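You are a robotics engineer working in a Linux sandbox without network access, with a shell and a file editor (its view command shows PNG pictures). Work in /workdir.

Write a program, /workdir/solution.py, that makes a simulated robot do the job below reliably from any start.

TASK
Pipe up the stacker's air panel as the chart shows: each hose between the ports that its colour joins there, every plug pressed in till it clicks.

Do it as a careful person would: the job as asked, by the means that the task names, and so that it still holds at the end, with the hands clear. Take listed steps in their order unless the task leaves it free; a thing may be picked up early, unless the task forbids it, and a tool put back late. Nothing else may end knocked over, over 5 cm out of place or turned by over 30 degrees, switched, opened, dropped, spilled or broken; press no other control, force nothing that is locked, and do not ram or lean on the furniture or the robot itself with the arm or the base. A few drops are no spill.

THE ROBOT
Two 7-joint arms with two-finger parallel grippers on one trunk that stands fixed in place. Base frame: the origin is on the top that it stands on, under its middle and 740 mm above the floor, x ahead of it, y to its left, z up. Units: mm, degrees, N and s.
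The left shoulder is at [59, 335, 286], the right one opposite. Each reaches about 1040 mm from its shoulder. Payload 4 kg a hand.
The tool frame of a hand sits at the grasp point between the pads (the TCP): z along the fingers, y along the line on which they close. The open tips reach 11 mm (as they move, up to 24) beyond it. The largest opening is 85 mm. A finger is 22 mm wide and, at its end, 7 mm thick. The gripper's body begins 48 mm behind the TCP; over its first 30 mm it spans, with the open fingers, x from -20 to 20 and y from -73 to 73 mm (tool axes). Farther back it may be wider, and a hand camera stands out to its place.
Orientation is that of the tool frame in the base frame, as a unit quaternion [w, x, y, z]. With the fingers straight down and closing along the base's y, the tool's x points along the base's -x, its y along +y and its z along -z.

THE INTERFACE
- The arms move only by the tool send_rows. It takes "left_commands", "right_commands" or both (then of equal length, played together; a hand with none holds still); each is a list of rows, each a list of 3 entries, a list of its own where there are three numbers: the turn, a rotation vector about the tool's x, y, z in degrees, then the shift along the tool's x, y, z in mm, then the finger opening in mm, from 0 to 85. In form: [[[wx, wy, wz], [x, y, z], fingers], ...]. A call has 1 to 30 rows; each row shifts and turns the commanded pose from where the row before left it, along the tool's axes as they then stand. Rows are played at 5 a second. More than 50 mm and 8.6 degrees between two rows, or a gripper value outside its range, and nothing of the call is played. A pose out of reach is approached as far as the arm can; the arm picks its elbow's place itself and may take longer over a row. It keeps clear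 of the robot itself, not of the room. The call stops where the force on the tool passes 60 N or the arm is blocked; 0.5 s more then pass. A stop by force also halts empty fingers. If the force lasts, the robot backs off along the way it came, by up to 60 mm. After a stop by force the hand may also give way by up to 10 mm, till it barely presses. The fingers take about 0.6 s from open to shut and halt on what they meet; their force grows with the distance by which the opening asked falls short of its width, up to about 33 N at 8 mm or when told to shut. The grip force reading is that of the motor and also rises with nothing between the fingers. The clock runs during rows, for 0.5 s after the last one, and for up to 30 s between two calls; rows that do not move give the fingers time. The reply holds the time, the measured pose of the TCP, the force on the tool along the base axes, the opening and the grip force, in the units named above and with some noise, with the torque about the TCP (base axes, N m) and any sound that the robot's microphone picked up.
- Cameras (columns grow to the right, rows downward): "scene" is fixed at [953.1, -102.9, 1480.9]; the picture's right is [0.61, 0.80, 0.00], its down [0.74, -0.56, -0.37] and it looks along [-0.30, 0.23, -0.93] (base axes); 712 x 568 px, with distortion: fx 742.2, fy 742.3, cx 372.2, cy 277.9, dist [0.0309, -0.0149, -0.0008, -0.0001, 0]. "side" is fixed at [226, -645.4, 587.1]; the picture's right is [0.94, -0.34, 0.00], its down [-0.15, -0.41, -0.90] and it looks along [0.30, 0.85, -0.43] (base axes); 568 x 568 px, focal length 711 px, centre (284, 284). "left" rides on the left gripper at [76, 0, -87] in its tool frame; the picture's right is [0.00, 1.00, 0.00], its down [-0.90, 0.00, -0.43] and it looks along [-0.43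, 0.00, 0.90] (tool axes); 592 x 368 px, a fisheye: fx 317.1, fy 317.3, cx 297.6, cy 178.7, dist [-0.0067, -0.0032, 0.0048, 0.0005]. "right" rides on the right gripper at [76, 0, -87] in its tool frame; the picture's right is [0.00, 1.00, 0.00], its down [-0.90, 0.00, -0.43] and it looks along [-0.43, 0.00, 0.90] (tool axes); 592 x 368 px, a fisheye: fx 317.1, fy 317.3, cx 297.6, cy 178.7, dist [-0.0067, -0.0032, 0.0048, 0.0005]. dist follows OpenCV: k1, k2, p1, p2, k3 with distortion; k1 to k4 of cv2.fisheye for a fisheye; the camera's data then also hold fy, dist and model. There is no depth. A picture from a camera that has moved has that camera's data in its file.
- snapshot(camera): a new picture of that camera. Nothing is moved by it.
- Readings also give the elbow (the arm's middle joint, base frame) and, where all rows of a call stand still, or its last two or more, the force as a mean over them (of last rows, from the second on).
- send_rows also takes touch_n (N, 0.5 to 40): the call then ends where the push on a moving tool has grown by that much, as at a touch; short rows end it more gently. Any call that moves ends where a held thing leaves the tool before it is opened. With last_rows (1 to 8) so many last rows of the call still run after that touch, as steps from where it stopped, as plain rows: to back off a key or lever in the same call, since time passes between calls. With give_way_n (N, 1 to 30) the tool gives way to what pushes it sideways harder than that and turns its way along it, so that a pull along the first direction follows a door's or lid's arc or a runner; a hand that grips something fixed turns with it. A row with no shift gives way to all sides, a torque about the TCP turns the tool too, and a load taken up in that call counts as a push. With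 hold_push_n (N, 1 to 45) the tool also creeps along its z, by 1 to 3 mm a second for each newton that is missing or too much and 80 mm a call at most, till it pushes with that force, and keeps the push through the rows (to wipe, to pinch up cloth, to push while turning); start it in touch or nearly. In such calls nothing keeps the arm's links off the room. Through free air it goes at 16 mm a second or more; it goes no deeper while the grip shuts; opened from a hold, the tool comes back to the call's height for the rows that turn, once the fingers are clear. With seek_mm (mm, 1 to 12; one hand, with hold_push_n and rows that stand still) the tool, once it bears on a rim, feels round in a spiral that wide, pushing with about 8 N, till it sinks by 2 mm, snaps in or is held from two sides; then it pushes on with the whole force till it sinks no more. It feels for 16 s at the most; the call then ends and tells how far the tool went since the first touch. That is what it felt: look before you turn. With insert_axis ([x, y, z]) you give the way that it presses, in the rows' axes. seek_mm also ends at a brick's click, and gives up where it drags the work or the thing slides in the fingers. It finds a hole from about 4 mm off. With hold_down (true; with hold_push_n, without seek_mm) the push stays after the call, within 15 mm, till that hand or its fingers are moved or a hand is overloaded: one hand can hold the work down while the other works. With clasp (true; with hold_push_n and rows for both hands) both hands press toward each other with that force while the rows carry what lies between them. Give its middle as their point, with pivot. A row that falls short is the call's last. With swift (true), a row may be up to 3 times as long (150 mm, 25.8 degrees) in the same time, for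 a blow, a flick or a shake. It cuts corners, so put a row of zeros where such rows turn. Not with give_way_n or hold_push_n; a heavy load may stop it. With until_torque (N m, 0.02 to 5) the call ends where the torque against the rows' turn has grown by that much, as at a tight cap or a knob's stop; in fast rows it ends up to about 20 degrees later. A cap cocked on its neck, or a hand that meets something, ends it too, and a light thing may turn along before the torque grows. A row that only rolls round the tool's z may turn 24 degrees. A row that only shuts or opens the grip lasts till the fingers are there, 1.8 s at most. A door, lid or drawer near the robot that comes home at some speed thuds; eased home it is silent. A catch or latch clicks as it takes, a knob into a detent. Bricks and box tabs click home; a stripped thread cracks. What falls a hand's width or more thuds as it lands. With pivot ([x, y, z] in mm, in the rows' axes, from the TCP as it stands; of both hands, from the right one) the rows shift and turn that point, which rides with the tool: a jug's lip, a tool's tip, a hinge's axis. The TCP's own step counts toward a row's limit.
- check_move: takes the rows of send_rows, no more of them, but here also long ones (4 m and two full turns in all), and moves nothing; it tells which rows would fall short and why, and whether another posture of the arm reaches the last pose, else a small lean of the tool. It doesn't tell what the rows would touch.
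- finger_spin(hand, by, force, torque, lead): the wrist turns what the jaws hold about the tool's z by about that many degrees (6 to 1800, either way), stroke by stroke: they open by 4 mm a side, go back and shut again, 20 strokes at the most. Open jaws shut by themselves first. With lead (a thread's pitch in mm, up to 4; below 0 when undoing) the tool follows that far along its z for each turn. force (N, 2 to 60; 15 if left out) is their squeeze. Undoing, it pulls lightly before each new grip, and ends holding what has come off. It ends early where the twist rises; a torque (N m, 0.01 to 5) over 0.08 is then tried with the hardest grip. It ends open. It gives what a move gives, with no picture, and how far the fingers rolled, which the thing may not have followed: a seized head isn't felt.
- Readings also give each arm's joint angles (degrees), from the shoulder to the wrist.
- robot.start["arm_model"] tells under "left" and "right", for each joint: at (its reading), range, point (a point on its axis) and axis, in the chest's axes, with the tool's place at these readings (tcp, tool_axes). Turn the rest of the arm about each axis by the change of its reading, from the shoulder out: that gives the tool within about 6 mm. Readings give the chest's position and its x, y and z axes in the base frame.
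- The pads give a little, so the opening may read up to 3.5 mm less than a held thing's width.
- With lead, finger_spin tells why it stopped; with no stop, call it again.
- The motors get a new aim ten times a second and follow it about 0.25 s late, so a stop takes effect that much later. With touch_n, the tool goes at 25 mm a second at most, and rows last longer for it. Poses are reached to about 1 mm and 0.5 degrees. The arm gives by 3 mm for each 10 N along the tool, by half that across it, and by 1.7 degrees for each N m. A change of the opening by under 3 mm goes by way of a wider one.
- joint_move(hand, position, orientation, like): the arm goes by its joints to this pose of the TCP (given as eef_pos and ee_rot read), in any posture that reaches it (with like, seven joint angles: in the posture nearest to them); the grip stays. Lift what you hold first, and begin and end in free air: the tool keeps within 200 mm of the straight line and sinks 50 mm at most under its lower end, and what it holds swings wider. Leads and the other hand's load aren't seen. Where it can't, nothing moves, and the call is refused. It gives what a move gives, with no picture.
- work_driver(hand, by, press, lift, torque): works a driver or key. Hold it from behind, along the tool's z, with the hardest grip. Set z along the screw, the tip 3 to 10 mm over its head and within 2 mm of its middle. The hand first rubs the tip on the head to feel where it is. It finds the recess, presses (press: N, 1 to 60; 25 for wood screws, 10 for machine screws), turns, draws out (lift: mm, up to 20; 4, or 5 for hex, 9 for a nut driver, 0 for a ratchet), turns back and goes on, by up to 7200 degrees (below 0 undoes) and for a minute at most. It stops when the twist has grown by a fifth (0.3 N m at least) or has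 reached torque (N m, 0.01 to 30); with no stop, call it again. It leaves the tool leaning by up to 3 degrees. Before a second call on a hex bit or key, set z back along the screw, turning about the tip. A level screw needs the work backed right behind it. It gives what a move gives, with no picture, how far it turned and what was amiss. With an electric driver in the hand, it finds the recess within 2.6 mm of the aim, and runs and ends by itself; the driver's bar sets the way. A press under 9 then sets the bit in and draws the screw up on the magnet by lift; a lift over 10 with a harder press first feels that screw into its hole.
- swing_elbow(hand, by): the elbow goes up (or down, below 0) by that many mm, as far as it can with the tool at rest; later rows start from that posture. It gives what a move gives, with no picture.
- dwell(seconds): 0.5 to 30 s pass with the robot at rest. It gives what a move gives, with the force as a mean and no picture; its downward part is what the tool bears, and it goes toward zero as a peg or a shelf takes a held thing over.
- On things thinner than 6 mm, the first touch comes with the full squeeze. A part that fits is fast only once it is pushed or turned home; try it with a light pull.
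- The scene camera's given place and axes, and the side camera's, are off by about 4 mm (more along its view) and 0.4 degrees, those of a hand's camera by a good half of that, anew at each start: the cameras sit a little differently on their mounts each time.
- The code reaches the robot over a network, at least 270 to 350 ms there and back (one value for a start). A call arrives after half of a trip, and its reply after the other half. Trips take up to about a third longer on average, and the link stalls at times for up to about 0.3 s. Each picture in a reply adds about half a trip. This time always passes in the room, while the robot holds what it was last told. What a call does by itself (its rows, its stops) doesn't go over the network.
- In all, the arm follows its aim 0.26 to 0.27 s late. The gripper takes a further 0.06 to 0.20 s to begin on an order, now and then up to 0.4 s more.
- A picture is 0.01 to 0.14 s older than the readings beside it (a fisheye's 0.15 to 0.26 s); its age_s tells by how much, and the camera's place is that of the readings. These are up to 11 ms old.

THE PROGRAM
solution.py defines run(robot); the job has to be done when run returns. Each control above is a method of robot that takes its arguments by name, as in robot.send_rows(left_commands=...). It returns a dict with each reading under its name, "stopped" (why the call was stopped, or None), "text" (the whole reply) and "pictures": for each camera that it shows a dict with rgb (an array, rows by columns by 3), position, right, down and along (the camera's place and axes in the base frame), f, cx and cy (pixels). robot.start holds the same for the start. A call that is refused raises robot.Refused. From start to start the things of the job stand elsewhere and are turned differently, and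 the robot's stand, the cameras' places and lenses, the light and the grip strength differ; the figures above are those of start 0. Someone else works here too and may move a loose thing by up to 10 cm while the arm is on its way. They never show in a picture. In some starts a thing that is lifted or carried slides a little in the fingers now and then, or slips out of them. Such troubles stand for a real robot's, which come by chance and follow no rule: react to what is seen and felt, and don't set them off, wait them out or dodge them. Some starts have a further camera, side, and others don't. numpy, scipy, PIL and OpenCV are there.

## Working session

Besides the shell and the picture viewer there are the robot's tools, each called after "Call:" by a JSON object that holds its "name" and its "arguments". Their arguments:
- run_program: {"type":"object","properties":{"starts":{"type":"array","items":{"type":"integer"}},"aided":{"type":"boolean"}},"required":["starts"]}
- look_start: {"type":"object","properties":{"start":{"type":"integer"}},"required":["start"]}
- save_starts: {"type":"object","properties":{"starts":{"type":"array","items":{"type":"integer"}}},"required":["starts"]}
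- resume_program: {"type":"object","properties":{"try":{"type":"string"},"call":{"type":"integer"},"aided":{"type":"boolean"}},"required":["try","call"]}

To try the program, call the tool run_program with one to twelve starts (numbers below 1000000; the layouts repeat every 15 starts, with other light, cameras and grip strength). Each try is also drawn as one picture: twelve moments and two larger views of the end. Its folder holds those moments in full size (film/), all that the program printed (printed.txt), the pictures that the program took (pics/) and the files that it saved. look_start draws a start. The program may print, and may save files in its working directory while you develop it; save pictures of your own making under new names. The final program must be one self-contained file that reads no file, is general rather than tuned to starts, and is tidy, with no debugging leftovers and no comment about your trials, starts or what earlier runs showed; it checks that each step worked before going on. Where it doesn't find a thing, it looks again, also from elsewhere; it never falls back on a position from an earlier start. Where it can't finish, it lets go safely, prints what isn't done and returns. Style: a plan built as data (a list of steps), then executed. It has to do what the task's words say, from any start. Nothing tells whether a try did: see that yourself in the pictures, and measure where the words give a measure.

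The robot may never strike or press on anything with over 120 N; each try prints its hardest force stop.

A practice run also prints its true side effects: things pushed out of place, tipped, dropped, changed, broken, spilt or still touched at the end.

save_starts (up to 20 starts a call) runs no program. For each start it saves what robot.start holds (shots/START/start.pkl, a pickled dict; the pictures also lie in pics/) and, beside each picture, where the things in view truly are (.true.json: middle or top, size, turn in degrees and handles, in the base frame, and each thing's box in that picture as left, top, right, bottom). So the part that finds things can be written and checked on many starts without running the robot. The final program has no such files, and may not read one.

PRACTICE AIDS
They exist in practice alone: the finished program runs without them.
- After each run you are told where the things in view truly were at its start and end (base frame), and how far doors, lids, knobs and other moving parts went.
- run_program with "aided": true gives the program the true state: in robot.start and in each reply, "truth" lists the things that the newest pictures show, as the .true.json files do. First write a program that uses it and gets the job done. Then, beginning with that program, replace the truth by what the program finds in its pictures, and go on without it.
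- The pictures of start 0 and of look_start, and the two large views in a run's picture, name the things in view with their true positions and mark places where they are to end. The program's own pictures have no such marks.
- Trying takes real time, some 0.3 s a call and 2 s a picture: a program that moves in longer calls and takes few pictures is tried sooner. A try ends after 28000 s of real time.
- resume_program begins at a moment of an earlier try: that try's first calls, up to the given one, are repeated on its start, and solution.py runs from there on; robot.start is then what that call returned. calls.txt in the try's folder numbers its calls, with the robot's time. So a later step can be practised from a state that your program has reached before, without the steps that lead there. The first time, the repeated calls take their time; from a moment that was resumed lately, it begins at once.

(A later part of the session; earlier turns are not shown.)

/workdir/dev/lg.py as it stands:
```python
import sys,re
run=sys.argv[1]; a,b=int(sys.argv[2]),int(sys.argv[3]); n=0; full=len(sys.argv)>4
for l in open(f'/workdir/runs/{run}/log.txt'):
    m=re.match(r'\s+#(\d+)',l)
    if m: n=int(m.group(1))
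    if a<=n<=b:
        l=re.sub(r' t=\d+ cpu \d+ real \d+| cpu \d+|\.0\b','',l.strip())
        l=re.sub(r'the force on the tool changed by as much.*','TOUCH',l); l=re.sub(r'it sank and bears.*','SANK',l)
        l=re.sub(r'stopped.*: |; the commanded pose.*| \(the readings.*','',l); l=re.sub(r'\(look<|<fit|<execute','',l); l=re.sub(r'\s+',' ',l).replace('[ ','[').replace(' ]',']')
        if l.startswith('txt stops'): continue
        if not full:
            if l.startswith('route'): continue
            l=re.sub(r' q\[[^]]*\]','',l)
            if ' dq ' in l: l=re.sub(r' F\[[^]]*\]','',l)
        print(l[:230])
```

```bash
cd /workdir/dev; cat src/05_things.py; cat src/75_watch.py
```

```text
# ---------------------------------------------------------------- the things of the job

# The panel's frame lies on the bench under port B: x runs along the valve row from
# P to D and y from that row toward the cylinders.  A port is given by its mouth.
PORTS = {
    "AIR": (-170.0, 0.0, 62.5), "P": (-90.0, 0.0, 48.5), "A": (-45.0, 0.0, 48.5), "B": (0.0, 0.0, 48.5),
    "C": (45.0, 0.0, 48.5), "D": (90.0, 0.0, 48.5), "IN": (-155.0, 150.0, 58.5), "OUT": (-65.0, 150.0, 58.5),
    "UP": (5.0, 150.0, 58.5), "DOWN": (95.0, 150.0, 58.5)}
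BENCH_EDGE, WALL_DISTANCE = -165.0, 490.0  # the edge in front of the valve row; the walls behind and right of B
PANEL_MIDDLE = np.array([-35.0, 75.0, 45.0])
PANEL_BLOCKS = np.array([  # x from, x to, y from, y to, top
    (-212, 142, -58, 208, 6), (-111, 111, -21, 21, 35), (-62, 92, 21, 75, 38), (-193, -151, -21, 73, 49),
    (-173, -55, 132, 168, 45), (-11, 107, 132, 168, 45), (-200, 134, 143, 157, 33)], float)

# The chart's frame lies on the bench under the middle of its lower edge, x to the right.
# Its dots are given to the right and up its leaning face.
CHART_DOTS = {
    "AIR": (-159, 70), "P": (-68, 70), "A": (-17, 70), "B": (34, 70), "C": (85, 70), "D": (136, 70),
    "IN": (-140, 216), "OUT": (-39, 216), "UP": (40, 216), "DOWN": (141, 216)}
CHART_HALF_WIDTH, CHART_DEPTH, CHART_HEIGHT, CHART_SLOPE = 210.0, 195.0, 266.0, np.radians(61)
CHART_FACE = np.array([[1, 0, 0], [0, np.cos(CHART_SLOPE), np.sin(CHART_SLOPE)]])

COLOURS = ("blue", "green", "yellow", "red", "black")

# A plug is given by the middle of its coloured sleeve and its axis toward the nipple.
SLEEVE_RADIUS, SLEEVE_HALF = 8.0, 13.0
NIPPLE_LENGTH, FERRULE_LENGTH = 12.0, 9.0
ROOT_LENGTH = SLEEVE_HALF + FERRULE_LENGTH
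HOSE_RADIUS, HOSE_LENGTH, HOSE_POINTS = 3.0, 380.0, 48
HOSE_WEIGHT = 0.41

# A hose springs back into a hairpin.  Its shapes are given outward and upward from a plug's middle.
HAIRPIN_WIDTH = 48.0
ARCH_SPAN = 73.0  # how far beside a seated plug the hose sets its other plug down
HALF_ARCH = np.array([(0, 22), (5, 54), (15, 85), (30, 114), (50, 141), (72, 165), (84, 172), (95, 166), (98, 150), (95, 135),
                      (88, 104), (80, 72), (76, 40), (75, -14)], float)
HANGS = np.array([  # from a plug that is held nipple down, and from one that is held level
    [(0, 22), (12, 58), (41, 81), (77, 93), (114, 101), (147, 86), (142, 50), (121, 19), (106, -16), (95, -52), (87, -89), (79, -135)],
    [(22, 0), (58, -10), (90, -31), (118, -55), (149, -75), (175, -100), (163, -130), (137, -156), (119, -188), (105, -223),
     (94, -260), (82, -305)]], float)


# ---------------------------------------------------------------- looking about

class Scout:
    """Keeps the room up to date with the cameras, using one hand at a time."""

    def __init__(self, rig, room, pilot):
        self.rig, self.room, self.pilot = rig, room, pilot
        self.survey = Survey(room, rig.mounts)
        self.hand, self.surveyed = "left", set()
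        self.views = []          # the hands' latest pictures
        self.readings = None     # the robot's, at the newest of these
        self.scene_panel = None  # where the scene camera puts the panel

    def look(self):
        """What the hand's camera shows from where it is."""
        if self.readings is not self.rig.now or self.views[-1].mount is not self.rig.mounts[self.hand]:
            self.views, self.readings = self.views[-7:] + [self.rig.look(self.hand)], self.rig.now
        return self.views[-1]

    def look_at(self, target, *sides, **rate):
        self.pilot.aim(self.hand, target, *sides, **rate)
        return self.look()

    def look_anew(self, target, distances, elevations, old):
        """Looks at a place from close by, past whatever could hide it, and from another side than in these pictures."""
        sights = [view.pose.p - target for view in old if view.shows(target) and norm(view.pose.p - target) < 400]

        def rate(tools):
            eyes = tools.points([HAND_EYE])[:, 0] - target
            lines = target + unit(eyes)[:, None] * np.arange(24, 130, 12)[:, None]
            hidden = (12 * shortfall(self.room.bench_gap(lines - 10 * UP).min(-1).clip(0), 5)
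                      + 2 * self.room.cloud().cost(lines, 2, 8).clip(0, 4) + 12 * unit(eyes)[:, 2] * (min(elevations) < 45))
            return norm(eyes) / 30 + hidden + sum(25 * shortfall(angle_between(eyes, sight), 70) for sight in sights)

        return self.look_at(target, distances, elevations, rate=rate)

    def scene(self):
        """A picture of the scene camera, which is set right by where the panel has been found to be."""
        view = self.rig.look("scene")
        if self.scene_panel is not None:
            view.mount.correction = view.given.inverse() * self.room.panel * self.scene_panel.inverse() * view.given
        return view

    def use(self, hand):
        """Goes on with this hand, the other one out of its way."""
        if hand != self.hand:
            self.pilot.park(self.hand)
            self.hand = hand
        if hand not in self.surveyed:
            self.survey_ports()

    # ---- the panel and the chart

    def find_panel(self):
        """With the scene camera; failing that, also with the hands' cameras while the arms stand elsewhere."""
        room = self.room
        room.panel = self.scene_panel = find_panel(self.rig.look("scene"))
        for hand, aside in itertools.product(HANDS, (0, -220, 220)):
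            if room.panel is None:
                with contextlib.suppress(Unreachable):
                    self.pilot.stand_at(hand, self.rig.home[hand].shifted(np.array([[-40, aside, 60], [-120, aside, 90], [0, aside, 0]])))
                self.scene_panel = find_panel(self.rig.look("scene"))
                room.panel = self.scene_panel or find_panel(self.rig.look(hand))
        if room.panel is None:
            raise Setback("the panel isn't in view")
        room.claim(room.panel.points([(x, y, 0) for x in PANEL_BLOCKS[0, :2] for y in PANEL_BLOCKS[0, 2:4]]))
        self.hand = min(HANDS, key=lambda hand: norm(self.rig.arms[hand].shoulder - room.panel.p))
        self.pilot.park(other_hand(self.hand))

    @staticmethod
    def unlike(views):
        """A cost for tool poses that are turned like those of these pictures."""
        return lambda tools: sum(8 * shortfall(norm(turn_of(view.tool.R.T @ tools.R)), 130) for view in views)

    def read_chart(self):
        """Finds the chart and learns from it which ports each colour joins."""
        room, colours = self.room, {}
        for attempt in range(6):
            target = room.panel.points([0, 350, 130]) if room.chart is None else room.chart.points([0, 70, 125])
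            front = bearing(-room.panel.R[:, 1]) + np.array([-30, 0, 30])
            view = self.look_at(target, [360 + 25 * attempt], [45, 55], front, rate=self.unlike(self.views))
            chart = find_chart(view, norm(view.pose.p - target))
            if chart is not None:
                room.chart = chart
                colours.update(read_chart(view, chart))
            for colour, hose in room.hoses.items():
                hose.ports = [port for port in colours if colours[port] == colour]
            if all(len(hose.ports) == 2 for hose in room.hoses.values()):
                room.claim(room.chart.points([[-CHART_HALF_WIDTH, 0, 0], [CHART_HALF_WIDTH, 0, 0]]))
                return
        raise Setback("the chart can't be read")

    def survey_ports(self):
        """Looks at the ports from several sides, to learn the panel's pose and how the hand's camera sits."""
        taken, count = [], 0
        for attempt in range(7):
            shift, distance = [(0, 270), (-70, 210), (70, 210)][attempt % 3]
            with contextlib.suppress(Unreachable):
                taken.append(self.look_at(self.room.panel.points(PANEL_MIDDLE + [shift, 0, 0]), distance + np.array([0, 60, 120]),
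                                          [55, 70, 85], range(0, 360, 45), rate=self.unlike(taken)))
                count += self.survey.add(taken[-1], 7 if count else 14) >= 2
            if count >= 3:
                break
        if not count:
            raise Setback("the ports can't be made out")
        self.surveyed.add(self.hand)

    def gaping(self, view, plug):
        """Whether a picture shows the open mouth of the port in which this plug should sit."""
        mouth = self.room.port(plug.port)
        sight = view.pose.p - mouth
        return (view.shows(mouth + 9 * heading(np.arange(0, 360, 60))).all() and norm(sight) < 400
                and 0.3 < unit(sight)[2] < 0.87 and find_mouth(view, mouth, 2.0) is not None
                and view.sample(view.layer(plug.colour), plug.at(np.arange(-9, 4))).mean() < 0.4)

    def check_ports(self):
        """Looks till each seated plug has been seen in its port, and notes those that are out or may be unlatched."""
        doubted, gone, views = [plug for hose in self.room.hoses.values() for plug in hose.seated], [], []
        pops, self.rig.pops = self.rig.pops, 0
        for attempt in range(8):
            if not doubted:
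                break
            near = [plug.middle for plug in doubted if norm(plug.middle - doubted[attempt % len(doubted)].middle) < 210]
            with contextlib.suppress(Unreachable):
                views.append(view := self.look_anew(np.mean(near, 0), [270, 320, 370], [38, 50], views))
                gone += [plug for plug in doubted if self.gaping(view, plug)]
                doubted = [plug for plug in doubted if plug not in gone
                           and plug_match(view, plug.colour, plug.at(np.array([-1.0, 1.0])), np.array([-UP, -UP])).max() < 0.22]
        lost = gone + doubted
        for hose in self.room.hoses.values():
            for plug in hose.seated:
                plug.tugged |= pops > len(lost) or any(other in lost for other in hose.seated)
            hose.plugs = [plug for plug in hose.plugs if plug not in lost]

    # ---- the hoses

    def find_hoses(self):
        """Notes where the hoses lie, with a look from above at those that lie close together."""
        room, scene, seen = self.room, self.scene(), []
        self.note_hoses(scene)
        for hose in room.hoses.values():
            curve = hose.curve()
            if len(curve) and room.cloud(hose.colour).cost(curve, HOSE_RADIUS, 15) > 0:
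                if all(norm(curve.mean(0) - place) > 110 for place in seen):
                    seen.append(curve.mean(0))
                    with contextlib.suppress(Unreachable):
                        self.look_anew(seen[-1], [300, 340], [72, 86], ())
        if seen:
            self.note_hoses(scene)

    def note_hoses(self, scene):
        """Takes the hoses to lie where this picture and the hand's latest ones show them."""
        room = self.room
        for colour, hose in room.hoses.items():
            spotted = spot_lying(scene, colour, room.may_hold_plug, 4)
            for view in self.views:
                spotted += [settle([view], plug, room) for plug in spot_lying(view, colour, room.may_hold_plug) if plug.match > 0.35]
            support = {plug: plug.match + 0.5 * sum(other.match ** 2 for other in spotted if norm(other.middle - plug.middle) < 14)
                       + 0.3 * bool(plug.views) for plug in spotted if plug.match > 0.42}
            hose.plugs = apart(sorted(support, key=support.get, reverse=True))[:2]
            self.trace_lying(hose, self.views + [scene])

    def trace_lying(self, hose, views):
        """Notes how a hose runs over the bench, and what lies on it."""
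        trace_hose(views, hose)
        hose.under = crossings(views, hose, [other for other in self.room.hoses.values() if other is not hose and not other.seated])
        self.room.claim(hose.beads()[:, :3])

    def refresh(self, hose, dismissed=()):
        """Brings a hose's loose plugs up to date with what the hand sees, and returns those that it sees."""
        view, room = self.look(), self.room
        if any(view in plug.views for plug in hose.loose):
            return [plug for plug in hose.loose if view in plug.views]

        def allowed(points):
            free = [norm(points - plug.middle) > 18 for plug in [*hose.seated, *dismissed]]
            near = [norm(points - plug.middle) < 0.8 * HOSE_LENGTH for plug in hose.seated]
            return np.all([room.may_hold_plug(points), points[..., 2] > -25, *free, *near], 0)

        fresh, known = spot(view, hose.colour, room, allowed), []
        for plug, anchor in itertools.product(fresh, hose.seated):
            plug.match *= 1 - 0.35 * ramp(norm(plug.middle - anchor.middle), 110, 200)
        for plug in hose.loose:
            if view.shows(plug.at(np.array([-10, 10]))).all() and norm(plug.middle - view.pose.p) < 420:
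                plug = follow_up(view, plug, fresh, room) or replace(plug, match=0.6 * plug.match)
            known.append(plug)
        seen = distinct([plug for plug in known + fresh if view in plug.views and plug.match > 0.36], view)
        plugs = sorted(seen + [plug for plug in known if view not in plug.views and plug.match > 0.3], key=lambda plug: -plug.match)
        if hose.seated and len(self.views) > 1 and not any(map(certain, plugs[:1])):
            sought = seek(self.views[-5:], hose.seated[0], allowed)
            if sought and (certain(sought) or sought.match > max([0.5] + [plug.match - 0.15 for plug in plugs])):
                plugs.insert(0, sought)
        hose.plugs = apart(hose.seated + plugs)[:2]
        return [plug for plug in hose.loose if view in plug.views]

    def leads(self, hose):
        """The places at which to seek a hose's loose plugs, the likeliest first."""
        room = self.room
        if hose.seated:
            anchor = hose.seated[0].middle
            for first in (0, 45):
                yield from [anchor] * 4 + list(anchor + 130 * heading(np.arange(first, 360, 90)) - 20 * UP)
            return
        for _ in range(2):
            plugs = apart(distinct(spot_lying(scene := self.scene(), hose.colour, room.may_hold_plug, 4), scene), 120)
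            yield from (plug.middle for plug in plugs[:2] if plug.match > 0.4)
            yield room.panel.points(PANEL_MIDDLE)
            self.pilot.park(self.hand)
        x, y = grid([-330, 270, -30, -520, 440], [-50, 170, 350])
        places = room.panel.points(np.stack([x, y, 0 * x + SLEEVE_RADIUS], -1))
        yield from places[room.may_hold_plug(places) & (room.outside(places) < 150)]

    def locate(self, hose):
        """Looks till one of a hose's loose plugs is known for certain, and the other one if it is near.

        A plug that hangs from an arch may be half hidden from all sides; then its clearest sighting has to do.
        """
        leads, sightings, dismissed, looked, close_looks, looked_round = self.leads(hose), [], [], [], 0, False
        for _ in range(24):
            sightings += (seen := self.refresh(hose, dismissed))
            sure = [plug for plug in seen if certain(plug)]
            if sure and (len(hose.seated + sure) == 2 or close_looks >= 2 or close_looks and all(p.flat for p in hose.loose)):
                if len(hose.plugs) == 1 and not looked_round:
                    looked_round = True
                    with contextlib.suppress(Unreachable):
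                        self.look_anew(sure[0].at(-70), [370, 430], [60, 80], ())
                    continue
                return self.follow(hose)
            if close_looks >= 4:
                dismissed, hose.plugs, close_looks = dismissed[-2:] + hose.loose, hose.seated, 0
            looked = looked[-3:] + [self.look()]
            if hose.loose:
                plug, close_looks = hose.loose[0], close_looks + 1
                target = np.mean([p.middle for p in hose.loose if norm(p.middle - plug.middle) < 130], 0)
                sides = [170, 220, 280], [55, 75] if plug.lying else [30, 42, 55]
            else:
                target, sides = next(leads, None), ([280, 340], [32, 44, 56] if hose.seated else [60, 80])
                if target is None:
                    break
            with contextlib.suppress(Unreachable):
                self.look_anew(target, *sides, looked)
        likely = [plug for plug in sightings for anchor in hose.seated if plug.match > GUESSED
                  and norm((plug.middle - anchor.middle)[:2]) > 30 and plug.middle[2] - self.room.ground(plug.middle) < 35]
        if not likely:
            raise Stuck(f"no loose {hose.colour} plug can be made out")
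        hose.plugs = hose.seated + [max(likely, key=lambda plug: plug.match)]
        self.follow(hose)

    def follow(self, hose):
        """Traces a hose whose plugs are known, with more looks at one that is plugged in and doesn't stand as usual."""
        scene = self.scene()
        if not hose.seated:
            return self.trace_lying(hose, self.views[-4:] + [scene])
        trace_hose(self.views[-4:] + [scene], hose)
        if hose.loose[0].axis[2] > -0.8 or norm(hose.curve() - usual_curve(*hose.plugs)).max() > 30:
            for _ in range(2):
                with contextlib.suppress(Unreachable):
                    self.look_anew(hose.curve().mean(0), [340, 400], [40, 60, 80], self.views[-3:])
                trace_hose(self.views[-5:] + [scene], hose)

    def partner(self, colour, held, level):
        """The other plug of a hose that is held here, if the hand sees it beside that at about this height; else None."""
        def allowed(points):
            return (np.abs(norm((points - held)[..., :2]) - 95) < 65) & (np.abs(points[..., 2] - level) < 65)

        view = self.look()
        return (next((plug for plug in spot(view, colour, self.room, allowed) if plug.match > 0.45), None)
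                or spot_upright(view, colour, held * [1, 1, 0] + level * UP))

    def hanging(self, colour, held):
        """That plug once it has stopped swinging in the air, or None."""
        plug = None
        for look, wait in enumerate((3, 1, 1, 2, 2)):
            self.rig.call("dwell", seconds=wait)
            before, plug = plug, self.partner(colour, held, held[2] - 115)
            if look and (plug is before or plug and before and abs(wrap(bearing(plug.middle - held) - bearing(before.middle - held))) < 12):
                break
        return plug
```

```bash
cd /workdir/dev; export OMP_NUM_THREADS=1 OPENBLAS_NUM_THREADS=1; python3 lg.py 018_start113 205 262 | grep -v "r rows 0\|^miss\|^in-hand" | cut -c1-200; cat v1.py; cat t71.py
```

```text
#205 l rows 26 touch=9 p[544.3 415.6 112.7] F[0.3 0. -0.9] w15.6
#206 look left <lambda><g) true [([721, 383, 59], 69, 0), ([552, 424, 94], 159, 3)]
seat tool z [545.4 417.5 88.2]
#207 l rows 3 touch=8 p[545.2 417.8 104.4] F[0. -0.1 -0.5] w15.6
#208 l rows 7 touch=5 p[545.8 417.6 100.7] F[-0.2 -0.3 1.5] w15.6 TOUCH
#209 l rows 4 hold_=16 seek_=5 p[546.6 421. 91.7] F[-0.4 -1.2 7.7] w15.6 [[1, 3.4, -9]] SANK
#210 l rows 4 hold_=22 p[546.2 420.5 87.8] F[-5.2 -2.8 16.7] w15.6 snap
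#211 l rows 4 hold_=2 p[546.3 420.6 87.9] F[2.3 1. 2.5] w15.6
#212 l rows 1 p[545.5 420. 86.8] F[0.9 0.2 0.6] w31.6
#213 l rows 7 touch=7 p[516.5 391.6 142.6] F[-0.8 -0.3 -0.5] w31.6
#214 look left press_in<seat_second) true [([721, 383, 59], 69, 0), ([555, 429, 69], 159, 2)]
#215 look scene (scene<seat_second) true [([721, 383, 59], 69, 0), ([555, 429, 69], 159, 2)]
== fit green 2
refresh
#216 l dq 1 p[445.1 133.9 130.7] w31.6
#217 look left look_at<look_anew) true [([442, 121, 8], 105, 90), ([428, 159, 8], 99, 90)]
refresh [422.7 158.4 17.2] ax[98 18 13] m1.21 v2 err[-3.8 -0.3 9.4] tilt 83/90 | [439.9 119.2 8.1] ax[97 26 -1] m1.18 v2f err[-0.7 -1.4 0.] tilt 89/90
#218 look scene (scene<follow<locate) true [([442, 121, 8], 105, 90), ([428, 159, 8], 99, 90)]
first_plug green right cost 19.9 tilt 35 plug [-278.1 53.5 17.2] x-from 145 -> A from -135 bend -102 top 401 97deg
#219 l dq 1 p[449.1 513. 400.1] w31.6
#220 r dq 0 p[579. 144.8 250.5] w85.2
#221 look right look_at<survey_ports) true [([442, 121, 8], 105, 90), ([428, 159, 8], 99, 90)]
#222 r dq 0 p[480.8 200.6 247.9] w85.2
#223 look right look_at<survey_ports) true [([442, 121, 8], 105, 90), ([428, 159, 8], 99, 90)]
#224 r dq 0 p[595.5 295.6 179.6] w85.2
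#225 look right look_at<survey_ports) true [([442, 121, 8], 105, 90), ([428, 159, 8], 99, 90)]
survey [657.5 317.4 0.] 45.146944809725426 [-2.4 0.5 -3. 0. 0.2 -0.1] [9, 5, 8, 5, 4, 5]
#226 r rows 1 p[595.3 295.3 179.5] F[-0. 0.2 0.1] w32.1
#227 r dq 3 p[569.1 318.7 510.6] w32.1
#228 r dq 3 p[360.5 147.1 86.1] w32.1
#229 look right refresh<g) true [([442, 121, 8], 105, 90), ([428, 159, 8], 99, 90)]
refresh [423.2 159.9 15.5] ax[97 17 16] m1.12 v2 err[-3.3 1.2 7.7] tilt 81/90 | [440.8 120.7 7.8] ax[96 27 0] m0.81 v2f err[0.2 0.1 -0.2] tilt 90/90
#230 r rows 7 touch=12 p[394.9 154.5 47.5] F[0.9 0.3 0.3] w32.1
#231 r rows 6 touch=6 p[406.4 156.6 31.4] F[0.2 0.5 0.6] w32.1
#232 r rows 1 p[407.3 157.1 32.8] F[-0.2 -0.1 0.1] w15.5
#233 r rows 27 p[407.7 155.1 419.4] F[0.4 -0.3 0.] w15.5
#234 r dq 1 p[409.5 148.4 481.2] w15.5
#235 r dq 43 like [21 63 -60 27 -169 -64 51] p[418.1 160.4 475.1] w0 thud, thud the held thing left the tool
#236 r dq 0 p[409. 149.6 481.1] w0
!! fit the green hose: the right arm was the held thing left the tool
#237 r rows 1 p[408.9 149.5 481.] F[-0. -0. 0.2] w32
#238 r rows 7 touch=7 p[370. 122.3 532.6] F[0.3 0.4 0.5] w32
== fit green 2
#239 look right refresh<g) true [([360, 159, 9], 75, 83), ([376, 225, 9], 84, 83)]
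refresh [359.9 157.4 8.] ax[95 -31 0] m0.83 v1f err[1.3 -2. -1.] tilt 90/83 | [376.1 224. 8.] ax[99 -15 0] m0.74 v1f err[1.6 -1.2 -1.] tilt 90/83
#240 r dq 4 p[331.1 187.5 77.8] w32
#241 look right look_at<look_anew) true [([360, 159, 9], 75, 83), ([376, 225, 9], 84, 83)]
refresh [376.8 227.4 8.3] ax[99 -16 0] m0.80 v1f err[2.3 2.1 -0.6] tilt 90/83 | [360.4 160. 8.2] ax[97 -26 -1] m0.74 v1f err[1.9 0.6 -0.9] tilt 89/83
#242 look scene (scene<follow<locate) true [([360, 159, 9], 75, 83), ([376, 225, 9], 84, 83)]
first_plug green right cost 19.3 tilt 35 plug [-321.1 99.6 8.2] x-from -60 -> OUT from 150 bend 102 top 386 89deg
#243 r dq 3 p[343.1 164.7 96.5] w32
#244 look right refresh<g) true [([360, 159, 9], 75, 83), ([376, 225, 9], 84, 83)]
refresh [360.5 160. 11.6] ax[96 -25 -16] m0.99 v1 err[1.9 0.6 2.4] tilt 81/83 | [376.4 226.1 11.9] ax[99 -10 -9] m0.56 v1 err[1.9 1. 2.7] tilt 85/83
!! fit the green hose: the green plug isn't where it was
== fit green 2
refresh [360.5 160. 11.7] ax[96 -25 -15] m0.99 v1 err[1.9 0.6 2.4] tilt 81/83 | [376.3 225.9 12.5] ax[99 -10 -9] m0.56 v1 err[1.8 0.8 3.3] tilt 85/83
#245 r dq 2 p[332.9 189.9 82.6] w32
#246 look right look_at<look_anew) true [([360, 159, 9], 75, 83), ([376, 225, 9], 84, 83)]
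refresh [376.4 226.8 8.2] ax[99 -15 0] m0.79 v1f err[1.9 1.5 -0.8] tilt 90/83 | [360. 159.6 7.9] ax[97 -25 -2] m0.77 v1f err[1.4 0.2 -1.1] tilt 89/83
#247 look scene (scene<follow<locate) true [([360, 159, 9], 75, 83), ([376, 225, 9], 84, 83)]
first_plug green right cost 26.1 tilt 35 plug [-321.7 99.6 7.9] x-from -60 -> OUT from 150 bend 102 top 385 89deg
#248 r dq 3 p[344.1 164.3 97.1] w32
#249 look right refresh<g) true [([360, 159, 9], 75, 83), ([376, 225, 9], 84, 83)]
refresh [360.2 160.1 10.3] ax[96 -24 -15] m0.99 v1 err[1.7 0.7 1.] tilt 81/83 | [375.9 225.8 12.9] ax[99 -10 -9] m0.58 v1 err[1.4 0.7 3.7] tilt 85/83
!! fit the green hose: the green plug isn't where it was
== fit green 2
refresh [360.2 160.1 10.3] ax[96 -24 -16] m0.99 v1 err[1.7 0.7 1.] tilt 81/83 | [375.9 225.8 12.9] ax[99 -11 -9] m0.58 v1 err[1.3 0.6 3.8] tilt 85/83
#250 r dq 2 p[332.5 189.3 82.3] w32
#251 look right look_at<look_anew) true [([360, 159, 9], 75, 83), ([376, 225, 9], 84, 83)]
refresh [376.2 227.4 8.2] ax[99 -15 0] m0.80 v1f err[1.7 2.2 -0.8] tilt 90/83 | [359.9 160. 8.] ax[97 -25 -2] m0.77 v1f err[1.3 0.6 -1.] tilt 89/83
#252 look scene (scene<follow<locate) true [([360, 159, 9], 75, 83), ([376, 225, 9], 84, 83)]
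first_plug green right cost 28.9 tilt 35 plug [-262.2 135.9 8.2] x-from -54 -> A from -135 bend -102 top 387 90deg
staging green left cost 13.3 tilt -15 plug [-262.2 135.9 8.2] x-from -54 grip [18.5 0. -6.5] back 0 top [0. 0. 378.7] -> [-283.4 114.8 8.] dir 15
#253 r dq 1 p[569.5 -157. 241.4] w32
#254 r dq 0 p[449.6 -511.1 400.5] w32
#255 l dq 3 p[387.7 225.6 94.5] w31.6
#256 look left refresh<g) true [([360, 159, 9], 75, 83), ([376, 225, 9], 84, 83)]
refresh [375.9 224.6 12.6] ax[99 -11 -10] m1.12 v2 err[1.4 -0.5 3.5] tilt 84/83 | [360.1 159.2 11.9] ax[97 -24 -9] m1.04 v2 err[1.5 -0.2 2.8] tilt 85/83
#257 l rows 6 touch=12 p[377.4 224.6 53.5] F[-0.3 0. 0.] w31.6
#258 l rows 6 touch=6 p[370.3 226.4 31.] F[-0.2 -0.1 -0.2] w31.6
#259 l rows 1 p[370.7 226.3 31.3] F[-0.1 0.2 0.2] w15.9
#260 l rows 30 p[369.7 228.2 382.9] F[-0.4 0.7 -0.7] w15.9
#261 l rows 2 p[369.7 227.8 406.] F[0.1 -0.3 -0.3] w15.9
#262 l dq 0 p[464.9 266.5 345.] w15.9
# v1.py run:n,n ... : crops round the true loose plugs (circled) of the current colour; add 'f' for full pictures
from t32 import *
ims=[]; full=sys.argv[1]=='f'
for run,ns in [a.split(':') for a in sys.argv[1+full:]]:
    ns=[int(x) for x in ns.split(',')]
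    run=sorted(glob.glob(f'/workdir/runs/*_start{run}'))[-1].split('/')[-1]
    for v in load(run,lambda d:d['n'] in ns):
        im=v.raw.copy(); col=v.state['col']; room=room_of(v)
        T=[t for t in v.truth or [] if t['name']==f'{col} hose plug']
        for t in T: cv2.circle(im,tuple(int(x) for x in v.project(np.array(t['centre'],float))),26,(255,0,255),1)
        if v.cam=='scene': im=im[60:428,60:652].copy()
        ims.append(cv2.putText(im,f"{run[-2:]} {v.n} {v.cam}",(4,14),0,.5,(255,0,255),1))
save('m1',cv2.resize(mont(ims,3 if len(ims)<=9 else 4),None,fx=.85,fy=.85,interpolation=cv2.INTER_AREA))
from t60 import *
import time
def state(run,n,col):
    j,v=job_at(run,n); V=load(run,lambda d:d['n']<=n)
    room=j.room
    # traces as the run had them
    for c,h in room.hoses.items():
        if len(h.seated)==2:
            k=[i for i,x in enumerate(V) if x.state['col']==c and 'scene<seat_second' in x.who]
            if k: trace_hose(V[k[-1]-1:k[-1]+1],h)
    trace_hose(V[-5:],room.hoses[col])
    return j,v
if __name__=='__main__':
  for run,n,col,sn in [('017_start100',273,'green',0),('017_start100',273,'green',1),('017_start101',183,'black',0),('017_start101',183,'black',1),('017_start101',183,'black',2)]:
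    j,v=state(run,n,col); P=j.planner; P.snags[col]=sn; h=j.room.hoses[col]; t=time.time(); o=P.second_plug(h,False); L=j.room.panel.local
    print(run,sn,f'{time.time()-t:.1f}s cost {o.cost:.1f}', 'from',round(float(wrap(bearing(o.start.R[:,0])-45))), [L(w.p).round().astype(int).tolist() for w in [o.start]+o.way])
    if sn==0: print('  curve',L(h.curve()[::4]).round().astype(int).tolist())
```

```bash
cd /workdir/dev; export OMP_NUM_THREADS=1 OPENBLAS_NUM_THREADS=1; python3 lg.py 018_start113 320 440 | grep -v "r rows 0\|^in-hand\| dq " | cut -c1-200
```

```text
#321 look left look_at<look_anew) true [([299, 274, 8], 0, 88), ([278, 268, 10], 29, 97)]
refresh [278.9 264.4 8.6] ax[-49 87 1] m0.49 v1f err[0.2 -2.3 -1.4] tilt 89/97 | [298.5 270.9 8.] ax[1 100 0] m0.48 v1f err[-0.5 -1.6 0.] tilt 90/88
#323 look left look_at<look_anew) true [([299, 274, 8], 0, 88), ([278, 268, 10], 29, 97)]
refresh [278.9 264.3 9.4] ax[-46 88 13] m0.63 v2 err[0.2 -2.4 -0.4] tilt 83/97
#325 look left look_at<look_anew) true [([299, 274, 8], 0, 88), ([278, 268, 10], 29, 97)]
refresh [278.8 264.7 9.] ax[-47 88 11] m0.61 v2 err[0.1 -2. -0.8] tilt 84/97
#327 look left look_at<look_anew) true [([299, 274, 8], 0, 88), ([278, 268, 10], 29, 97)]
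refresh [278.7 264.4 9.4] ax[-47 88 11] m0.62 v3 err[0. -2.3 -0.5] tilt 83/97 | [297.6 269.7 7.9] ax[1 100 -1] m0.54 v1f err[-1.4 -2.8 -0.1] tilt 90/88
#328 look scene (scene<follow<locate) true [([299, 274, 8], 0, 88), ([278, 268, 10], 29, 97)]
first_plug yellow left cost 37.6 tilt 45 plug [-304.7 231.1 9.4] x-from -107 -> IN from -150 bend 102 top 275 63deg
#330 look left refresh<g) true [([299, 274, 8], 0, 88), ([278, 268, 10], 29, 97)]
refresh [298.1 270.2 8.2] ax[-1 100 -2] m0.66 v2f err[-1. -2.3 0.1] tilt 89/88 | [278.6 264.3 9.6] ax[-47 87 11] m0.61 v3 err[-0.1 -2.4 -0.3] tilt 83/97
#331 l rows 6 touch=12 p[296.2 233.6 38.7] F[0.3 0.1 -0.1] w23
#332 l rows 6 touch=10 p[291.5 239.3 35.1] F[0.8 0.5 2.] w23 TOUCH
miss [4.8 -9.7 10.] 0.3deg
!! fit the yellow hose: the fingers met something on their way to the yellow plug
#333 l rows 1 p[291.4 239.4 33.8] F[0.6 0.2 0.9] w31.6
#334 l rows 7 touch=7 p[317.8 190.7 78.5] F[0.3 -0.1 0.3] w31.6
== fit yellow 2
#335 look left refresh<g) true [([297, 277, 8], 1, 88), ([275, 271, 10], 28, 97)]
refresh [296.4 274. 7.9] ax[-1 100 0] m0.55 v1f err[-0.6 -1.5 -0.1] tilt 90/88 | [276.3 266.6 11.3] ax[-47 88 11] m0.52 v1 err[0.6 -3.1 1.4] tilt 83/97
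#337 look left look_at<look_anew) true [([297, 277, 8], 1, 88), ([275, 271, 10], 28, 97)]
refresh [296.4 273.5 8.5] ax[-2 100 -2] m0.70 v2f err[-0.6 -2. 0.5] tilt 89/88 | [276. 267.1 10.1] ax[-46 88 10] m0.64 v2 err[0.3 -2.5 0.3] tilt 84/97
#338 look scene (scene<follow<locate) true [([297, 277, 8], 1, 88), ([275, 271, 10], 28, 97)]
first_plug yellow left cost 35.8 tilt 45 plug [-285.8 225. 8.5] x-from 46 -> IN from -150 bend 102 top 325 89deg
#343 look left refresh<g) true [([297, 277, 8], 1, 88), ([275, 271, 10], 28, 97)]
refresh [296.5 273.3 8.6] ax[-3 100 -1] m0.76 v2f err[-0.6 -2.2 0.6] tilt 89/88 | [275.7 267.9 8.1] ax[-46 89 1] m0.55 v1f err[0. -1.8 -1.9] tilt 90/97
#344 l rows 6 touch=12 p[297.2 242.5 43.] F[0.7 0.3 -0.7] w22.7
#345 l rows 6 touch=10 p[297.3 248.4 38.] F[-0.5 -0.9 0.8] w22.7 TOUCH
miss [0.4 -9.7 11.8] 0.2deg
!! fit the yellow hose: the fingers met something on their way to the yellow plug
#346 l rows 1 p[297.3 248.3 38.] F[0.3 -0.3 0.3] w31.6
#347 l rows 7 touch=7 p[296.8 199.1 87.8] F[0.1 0.5 -0.5] w31.6
miss [-1.8 -0.1 -0.1] 0.0deg
== fit yellow 2
#348 look left refresh<g) true [([296, 279, 8], 1, 88), ([274, 273, 10], 28, 97)]
refresh [295.5 275.4 8.1] ax[-2 100 0] m0.55 v1f err[-0.5 -2.1 0.1] tilt 90/88 | [275.1 270.3 7.9] ax[-45 89 0] m0.52 v1f err[0.4 -1.4 -2.1] tilt 90/97
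#350 look left look_at<look_anew) true [([296, 279, 8], 1, 88), ([274, 273, 10], 28, 97)]
refresh [275.3 269.5 9.6] ax[-45 89 11] m0.64 v2 err[0.6 -2.2 -0.2] tilt 84/97 | [295.3 274.9 8.2] ax[-2 100 -1] m0.64 v2f err[-0.7 -2.6 0.2] tilt 89/88
#351 look scene (scene<follow<locate) true [([296, 279, 8], 1, 88), ([274, 273, 10], 28, 97)]
first_plug yellow left cost 39.2 tilt 35 plug [-303.5 237.2 9.6] x-from -108 -> IN from -150 bend 102 top 339 96deg
staging yellow left cost 34.5 tilt 55 plug [-303.5 237.2 9.6] x-from -45 grip [20.1 0. -61.6] back 45 top [0. 0. 264.2] -> [-239.9 215.8 8.] dir 45
#353 look left refresh<g) true [([296, 279, 8], 1, 88), ([274, 273, 10], 28, 97)]
refresh [295.4 274.9 8.1] ax[-1 100 -1] m0.61 v2f err[-0.6 -2.6 0.1] tilt 89/88 | [275.4 269.3 9.6] ax[-45 88 11] m0.60 v2 err[0.7 -2.3 -0.3] tilt 84/97
#354 l rows 7 touch=12 p[307.6 206.9 42.7] F[0.6 -0.4 0.1] w31.6
#355 l rows 6 touch=6 p[302.7 214.2 24.1] F[0.4 -0.4 0.6] w31.6
#356 l rows 1 p[302.8 213.9 24.5] F[-0.1 -0.1 0.1] w5.4
#357 l rows 25 p[293.2 231.6 318.3] F[0.2 0.2 0.1] w5.4
#360 l rows 28 p[335.3 237.1 43.8] F[-0.7 -0.2 -0.4] w5.4
#361 l rows 4 touch=5 p[335.1 237.5 28.9] F[-0.5 -0.6 -0.6] w5.4
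#362 l rows 1 p[335.1 237.6 28.8] F[-0.1 0.2 0.1] w47.6
#363 l rows 7 touch=7 p[335.7 181.2 68.8] F[0.1 0.9 0.1] w47.6
#364 look left refresh<g) true [([342, 302, 8], -9, 88), ([319, 300, 10], 18, 96)]
refresh [319.1 297. 8.4] ax[-29 96 3] m0.61 v1f err[-0.4 -1.6 -1.6] tilt 88/96 | [341.8 299.5 7.9] ax[16 99 0] m0.56 v1f err[0. -1. -0.2] tilt 90/88
#366 look left look_at<look_anew) true [([342, 302, 8], -9, 88), ([319, 300, 10], 18, 96)]
refresh [341.6 298.7 8.1] ax[15 99 -1] m0.77 v2f err[-0.2 -1.9 0.] tilt 89/88 | [319.3 295.8 8.5] ax[-33 95 1] m0.57 v1f err[-0.2 -2.7 -1.5] tilt 90/96
#367 look scene (scene<follow<locate) true [([342, 302, 8], -9, 88), ([319, 300, 10], 18, 96)]
first_plug yellow left cost 32.6 tilt 55 plug [-236.1 210.7 8.1] x-from 36 -> IN from -150 bend 102 top 326 89deg
#368 l rows 1 p[334.2 262.7 79.] F[-0.1 0.2 -0.1] w32
#370 look left refresh<g) true [([342, 302, 8], -9, 88), ([319, 300, 10], 18, 96)]
refresh [341.7 298.7 8.2] ax[15 99 -2] m0.79 v3f err[-0. -1.9 0.1] tilt 89/88
#371 l rows 7 touch=12 p[337.3 274.3 43.8] F[-0.1 -0.2 0.] w23.2
#372 l rows 6 touch=10 p[338.7 279.3 37.8] F[0.2 0. 2.6] w23.2 TOUCH
miss [-0.6 -3.2 13.9] 0.6deg
!! fit the yellow hose: the fingers met something on their way to the yellow plug
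#373 l rows 1 p[338.6 277.5 38.2] F[-0.1 0.3 3.9] w31.9
#374 l rows 7 touch=7 p[330.4 221. 78.7] F[0.4 -0.4 0.5] w31.9
== fit yellow 2
#375 look left refresh<g) true [([343, 302, 8], -11, 88), ([318, 300, 10], 17, 97)]
refresh [319. 296.6 8.4] ax[-27 96 1] m0.67 v1f err[0.6 -1.9 -1.6] tilt 89/97 | [342.3 298.8 7.9] ax[18 98 0] m0.65 v1f err[-0.5 -1.8 -0.1] tilt 90/88
#376 look scene (scene<follow<locate) true [([343, 302, 8], -11, 88), ([318, 300, 10], 17, 97)]
first_plug yellow left cost 35.8 tilt 55 plug [-253.5 225.3 8.4] x-from -119 -> IN from 45 bend -102 top 329 91deg
#378 look left refresh<g) true [([343, 302, 8], -11, 88), ([318, 300, 10], 17, 97)]
refresh [319. 296.3 8.6] ax[-28 96 2] m0.67 v1f err[0.6 -2.2 -1.3] tilt 89/97 | [342.1 298.8 8.] ax[18 98 0] m0.65 v1f err[-0.6 -1.8 0.] tilt 90/88
#379 l rows 6 touch=12 p[328.8 262.9 36.8] F[-0.2 0.8 0.] w23.2
#380 l rows 6 touch=10 p[326.7 266.4 34.7] F[-0.5 -0.7 0.6] w23.2 TOUCH
miss [3. -13.7 11.] 0.2deg
!! fit the yellow hose: the fingers met something on their way to the yellow plug
#381 l rows 1 p[327.3 265.5 33.9] F[-0.3 -0.4 1.6] w32.2
#382 l rows 7 touch=7 p[344.8 209.5 72.8] F[0.5 -0.2 -0.9] w32.2
== fit yellow 2
#383 look left refresh<g) true [([343, 304, 8], -10, 88), ([317, 301, 9], 19, 96)]
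refresh [342.4 300.9 7.9] ax[18 98 0] m0.65 v1f err[-0.4 -1.6 -0.1] tilt 90/88 | [317.6 298.1 8.4] ax[-32 95 3] m0.61 v1f err[0.1 -1.5 -0.6] tilt 89/96
#385 look left look_at<look_anew) true [([343, 304, 8], -10, 88), ([317, 301, 9], 19, 96)]
refresh [342.4 300.1 8.] ax[18 98 -2] m0.82 v2f err[-0.3 -2.4 -0.1] tilt 89/88 | [317.7 296.5 7.8] ax[-35 94 -2] m0.67 v1f err[0.2 -3.1 -1.2] tilt 89/96
#386 look scene (scene<follow<locate) true [([343, 304, 8], -10, 88), ([317, 301, 9], 19, 96)]
first_plug yellow left cost 37.1 tilt 35 plug [-254.5 226.2 7.8] x-from 65 -> IN from -150 bend 102 top 325 89deg
staging yellow left cost 35.7 tilt 35 plug [-254.5 226.2 7.8] x-from 65 grip [18.6 0. -13.5] back 0 top [0. 0. 317.3] -> [-424.5 99.3 8.] dir 150
#391 look left refresh<g) true [([343, 304, 8], -10, 88), ([317, 301, 9], 19, 96)]
refresh [342.4 300.3 8.] ax[18 98 -3] m0.81 v3f err[-0.3 -2.2 -0.] tilt 89/88 | [317.8 297.3 9.] ax[-31 94 10] m0.73 v2 err[0.3 -2.3 0.1] tilt 84/96
#392 l rows 6 touch=12 p[326.7 272.5 44.3] F[1.4 0.3 0.7] w23.1
#393 l rows 6 touch=10 p[325.2 276.7 37.3] F[0. 0. 0.9] w23.1 TOUCH
miss [2.6 -6.1 11.3] 0.1deg
!! fit the yellow hose: the fingers met something on their way to the yellow plug
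#394 l rows 1 p[325.3 276.5 37.4] F[-0.3 -0.1 0.8] w32
#395 l rows 7 touch=7 p[339.9 231.6 89.9] F[0.5 -0.8 0.1] w32
== fit yellow 2
#396 look left refresh<g) true [([346, 307, 8], -12, 89), ([317, 302, 9], 20, 95)]
refresh [344.8 304.9 7.8] ax[21 98 -1] m0.49 v1f err[-0.9 -0.6 -0.2] tilt 90/89 | [317. 299.4 8.4] ax[-32 95 5] m0.38 v1f err[-0.4 -1.2 -0.5] tilt 87/95
#398 look left look_at<look_anew) true [([346, 307, 8], -12, 89), ([317, 302, 9], 20, 95)]
refresh [345.3 303.3 8.3] ax[21 98 0] m0.84 v2f err[-0.4 -2.2 0.3] tilt 90/89 | [317.4 298.8 9.3] ax[-32 94 8] m0.73 v2 err[-0.1 -1.8 0.5] tilt 85/95
#399 look scene (scene<follow<locate) true [([346, 307, 8], -12, 89), ([317, 302, 9], 20, 95)]
first_plug yellow left cost 37.9 tilt 35 plug [-253.1 228. 9.3] x-from -116 -> IN from -150 bend 102 top 336 95deg
staging yellow left cost 35.6 tilt 15 plug [-253.1 228. 9.3] x-from -116 grip [18.5 0. -4.5] back 0 top [0. 0. 264.] -> [-444.4 80. 8.] dir 165
#401 look left refresh<g) true [([346, 307, 8], -12, 89), ([317, 302, 9], 20, 95)]
refresh [317.6 298.5 9.6] ax[-32 94 8] m0.89 v3 err[0.1 -2.1 0.7] tilt 85/95
#402 l rows 7 touch=12 p[318.1 297.6 48.3] F[0.6 -0.1 0.7] w23.4
#403 l rows 6 touch=10 p[318.4 293.3 31.2] F[0.3 0.2 0.] w23.4 TOUCH
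miss [-1.1 0.4 3.5] 0.3deg
#404 l rows 1 p[319. 292.4 31.2] F[-0.1 -0.2 0.1] w16.1
#405 l rows 23 p[316.5 304.1 295.8] F[-0.2 -0.3 -0.7] w15.5
miss [1.2 -0.9 1.] 0.3deg
#408 l rows 28 p[293.1 59.2 44.8] F[-0.2 0. -1.2] w16.1
miss [1.9 -1.8 0.8] 0.5deg
#409 l rows 4 touch=5 p[291.1 61.6 30.8] F[-0.1 1.6 0.1] w16.1 TOUCH
#410 l rows 1 p[291.1 61.6 30.8] F[0.2 0.2 -0.1] w47.4
#411 l rows 7 touch=7 p[306.5 71.5 98.2] F[0.6 -0.1 0.] w47.4
#412 look left refresh<g) true [([266, 100, 8], 82, 90), ([278, 62, 10], 120, 96)]
refresh [280.1 62.4 8.2] ax[-87 -48 3] m0.83 v1f err[0.8 -0.3 -1.8] tilt 89/96 | [267.8 98.1 8.5] ax[-99 14 0] m0.66 v1f err[0.3 -1.7 0.5] tilt 90/90
#413 look scene (scene<follow<locate) true [([266, 100, 8], 82, 90), ([278, 62, 10], 120, 96)]
first_plug yellow left cost 26.5 tilt 45 plug [-446.9 87.7 8.2] x-from -16 -> IN from -150 bend 102 top 209 27deg
#414 l rows 1 p[306.5 71.5 98.1] F[-0. 0.1 -0.1] w31.5
#416 look left refresh<g) true [([266, 100, 8], 82, 90), ([278, 62, 10], 120, 96)]
refresh [279.6 62. 8.3] ax[-87 -48 3] m0.97 v2f err[0.3 -0.7 -1.7] tilt 89/96 | [267.8 97.9 8.7] ax[-99 14 0] m0.84 v2f err[0.4 -1.9 0.7] tilt 90/90
#417 l rows 7 touch=12 p[306.5 77.4 42.] F[0. 0.5 0.8] w31.5
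miss [-1.2 -0.1 1.9] 0.3deg
#418 l rows 6 touch=6 p[294.7 70. 24.2] F[0.4 0.2 0.] w31.5
miss [1.2 0.3 -1.1] 0.4deg
#419 l rows 1 p[295.1 69.7 24.7] F[0.2 -0.4 1.1] w16.2
#420 l rows 15 p[273.2 59.4 231.2] F[-1.1 -0.8 -0.6] w16.2
#423 look left partner<g) true [([416, 326, 359], 144, 24), ([442, 311, 367], 155, 11)]
partner None true rel [-26.3 12.4 -13.1] az 155
#425 look left partner<g) true [([416, 326, 359], 144, 24), ([442, 311, 367], 155, 11)]
partner None true rel [-26.3 12.4 -13.1] az 155
turn False IN from -150 bend 102 finish 19.6
weigh 0.31
#434 l rows 24 p[437.4 297.8 112.3] F[1.2 -0.3 -0.4] w15.8
#435 look left partner<g) true [([415, 327, 82], 144, 24), ([441, 312, 90], 156, 10)]
partner None true rel [-26.7 12.7 -13.6] az 155
#436 l rows 24 p[438. 296.4 388.9] F[0. -0.4 -0.3] w15.8
!! fit the yellow hose: the other end of the yellow hose doesn't hang free
#437 l rows 1 p[437.9 296.5 388.5] F[0.1 0.2 -0.7] w15.8
#440 l rows 28 p[236.2 238.2 40.8] F[0.5 0.3 0.2] w15.8
miss [0.3 0.6 1.9] 0.3deg
```

```bash
cd /workdir/dev; export OMP_NUM_THREADS=1 OPENBLAS_NUM_THREADS=1; python3 v1.py 113:215,229,242,327,328,366,367,412,423 && echo ok
```

```text
ok
```

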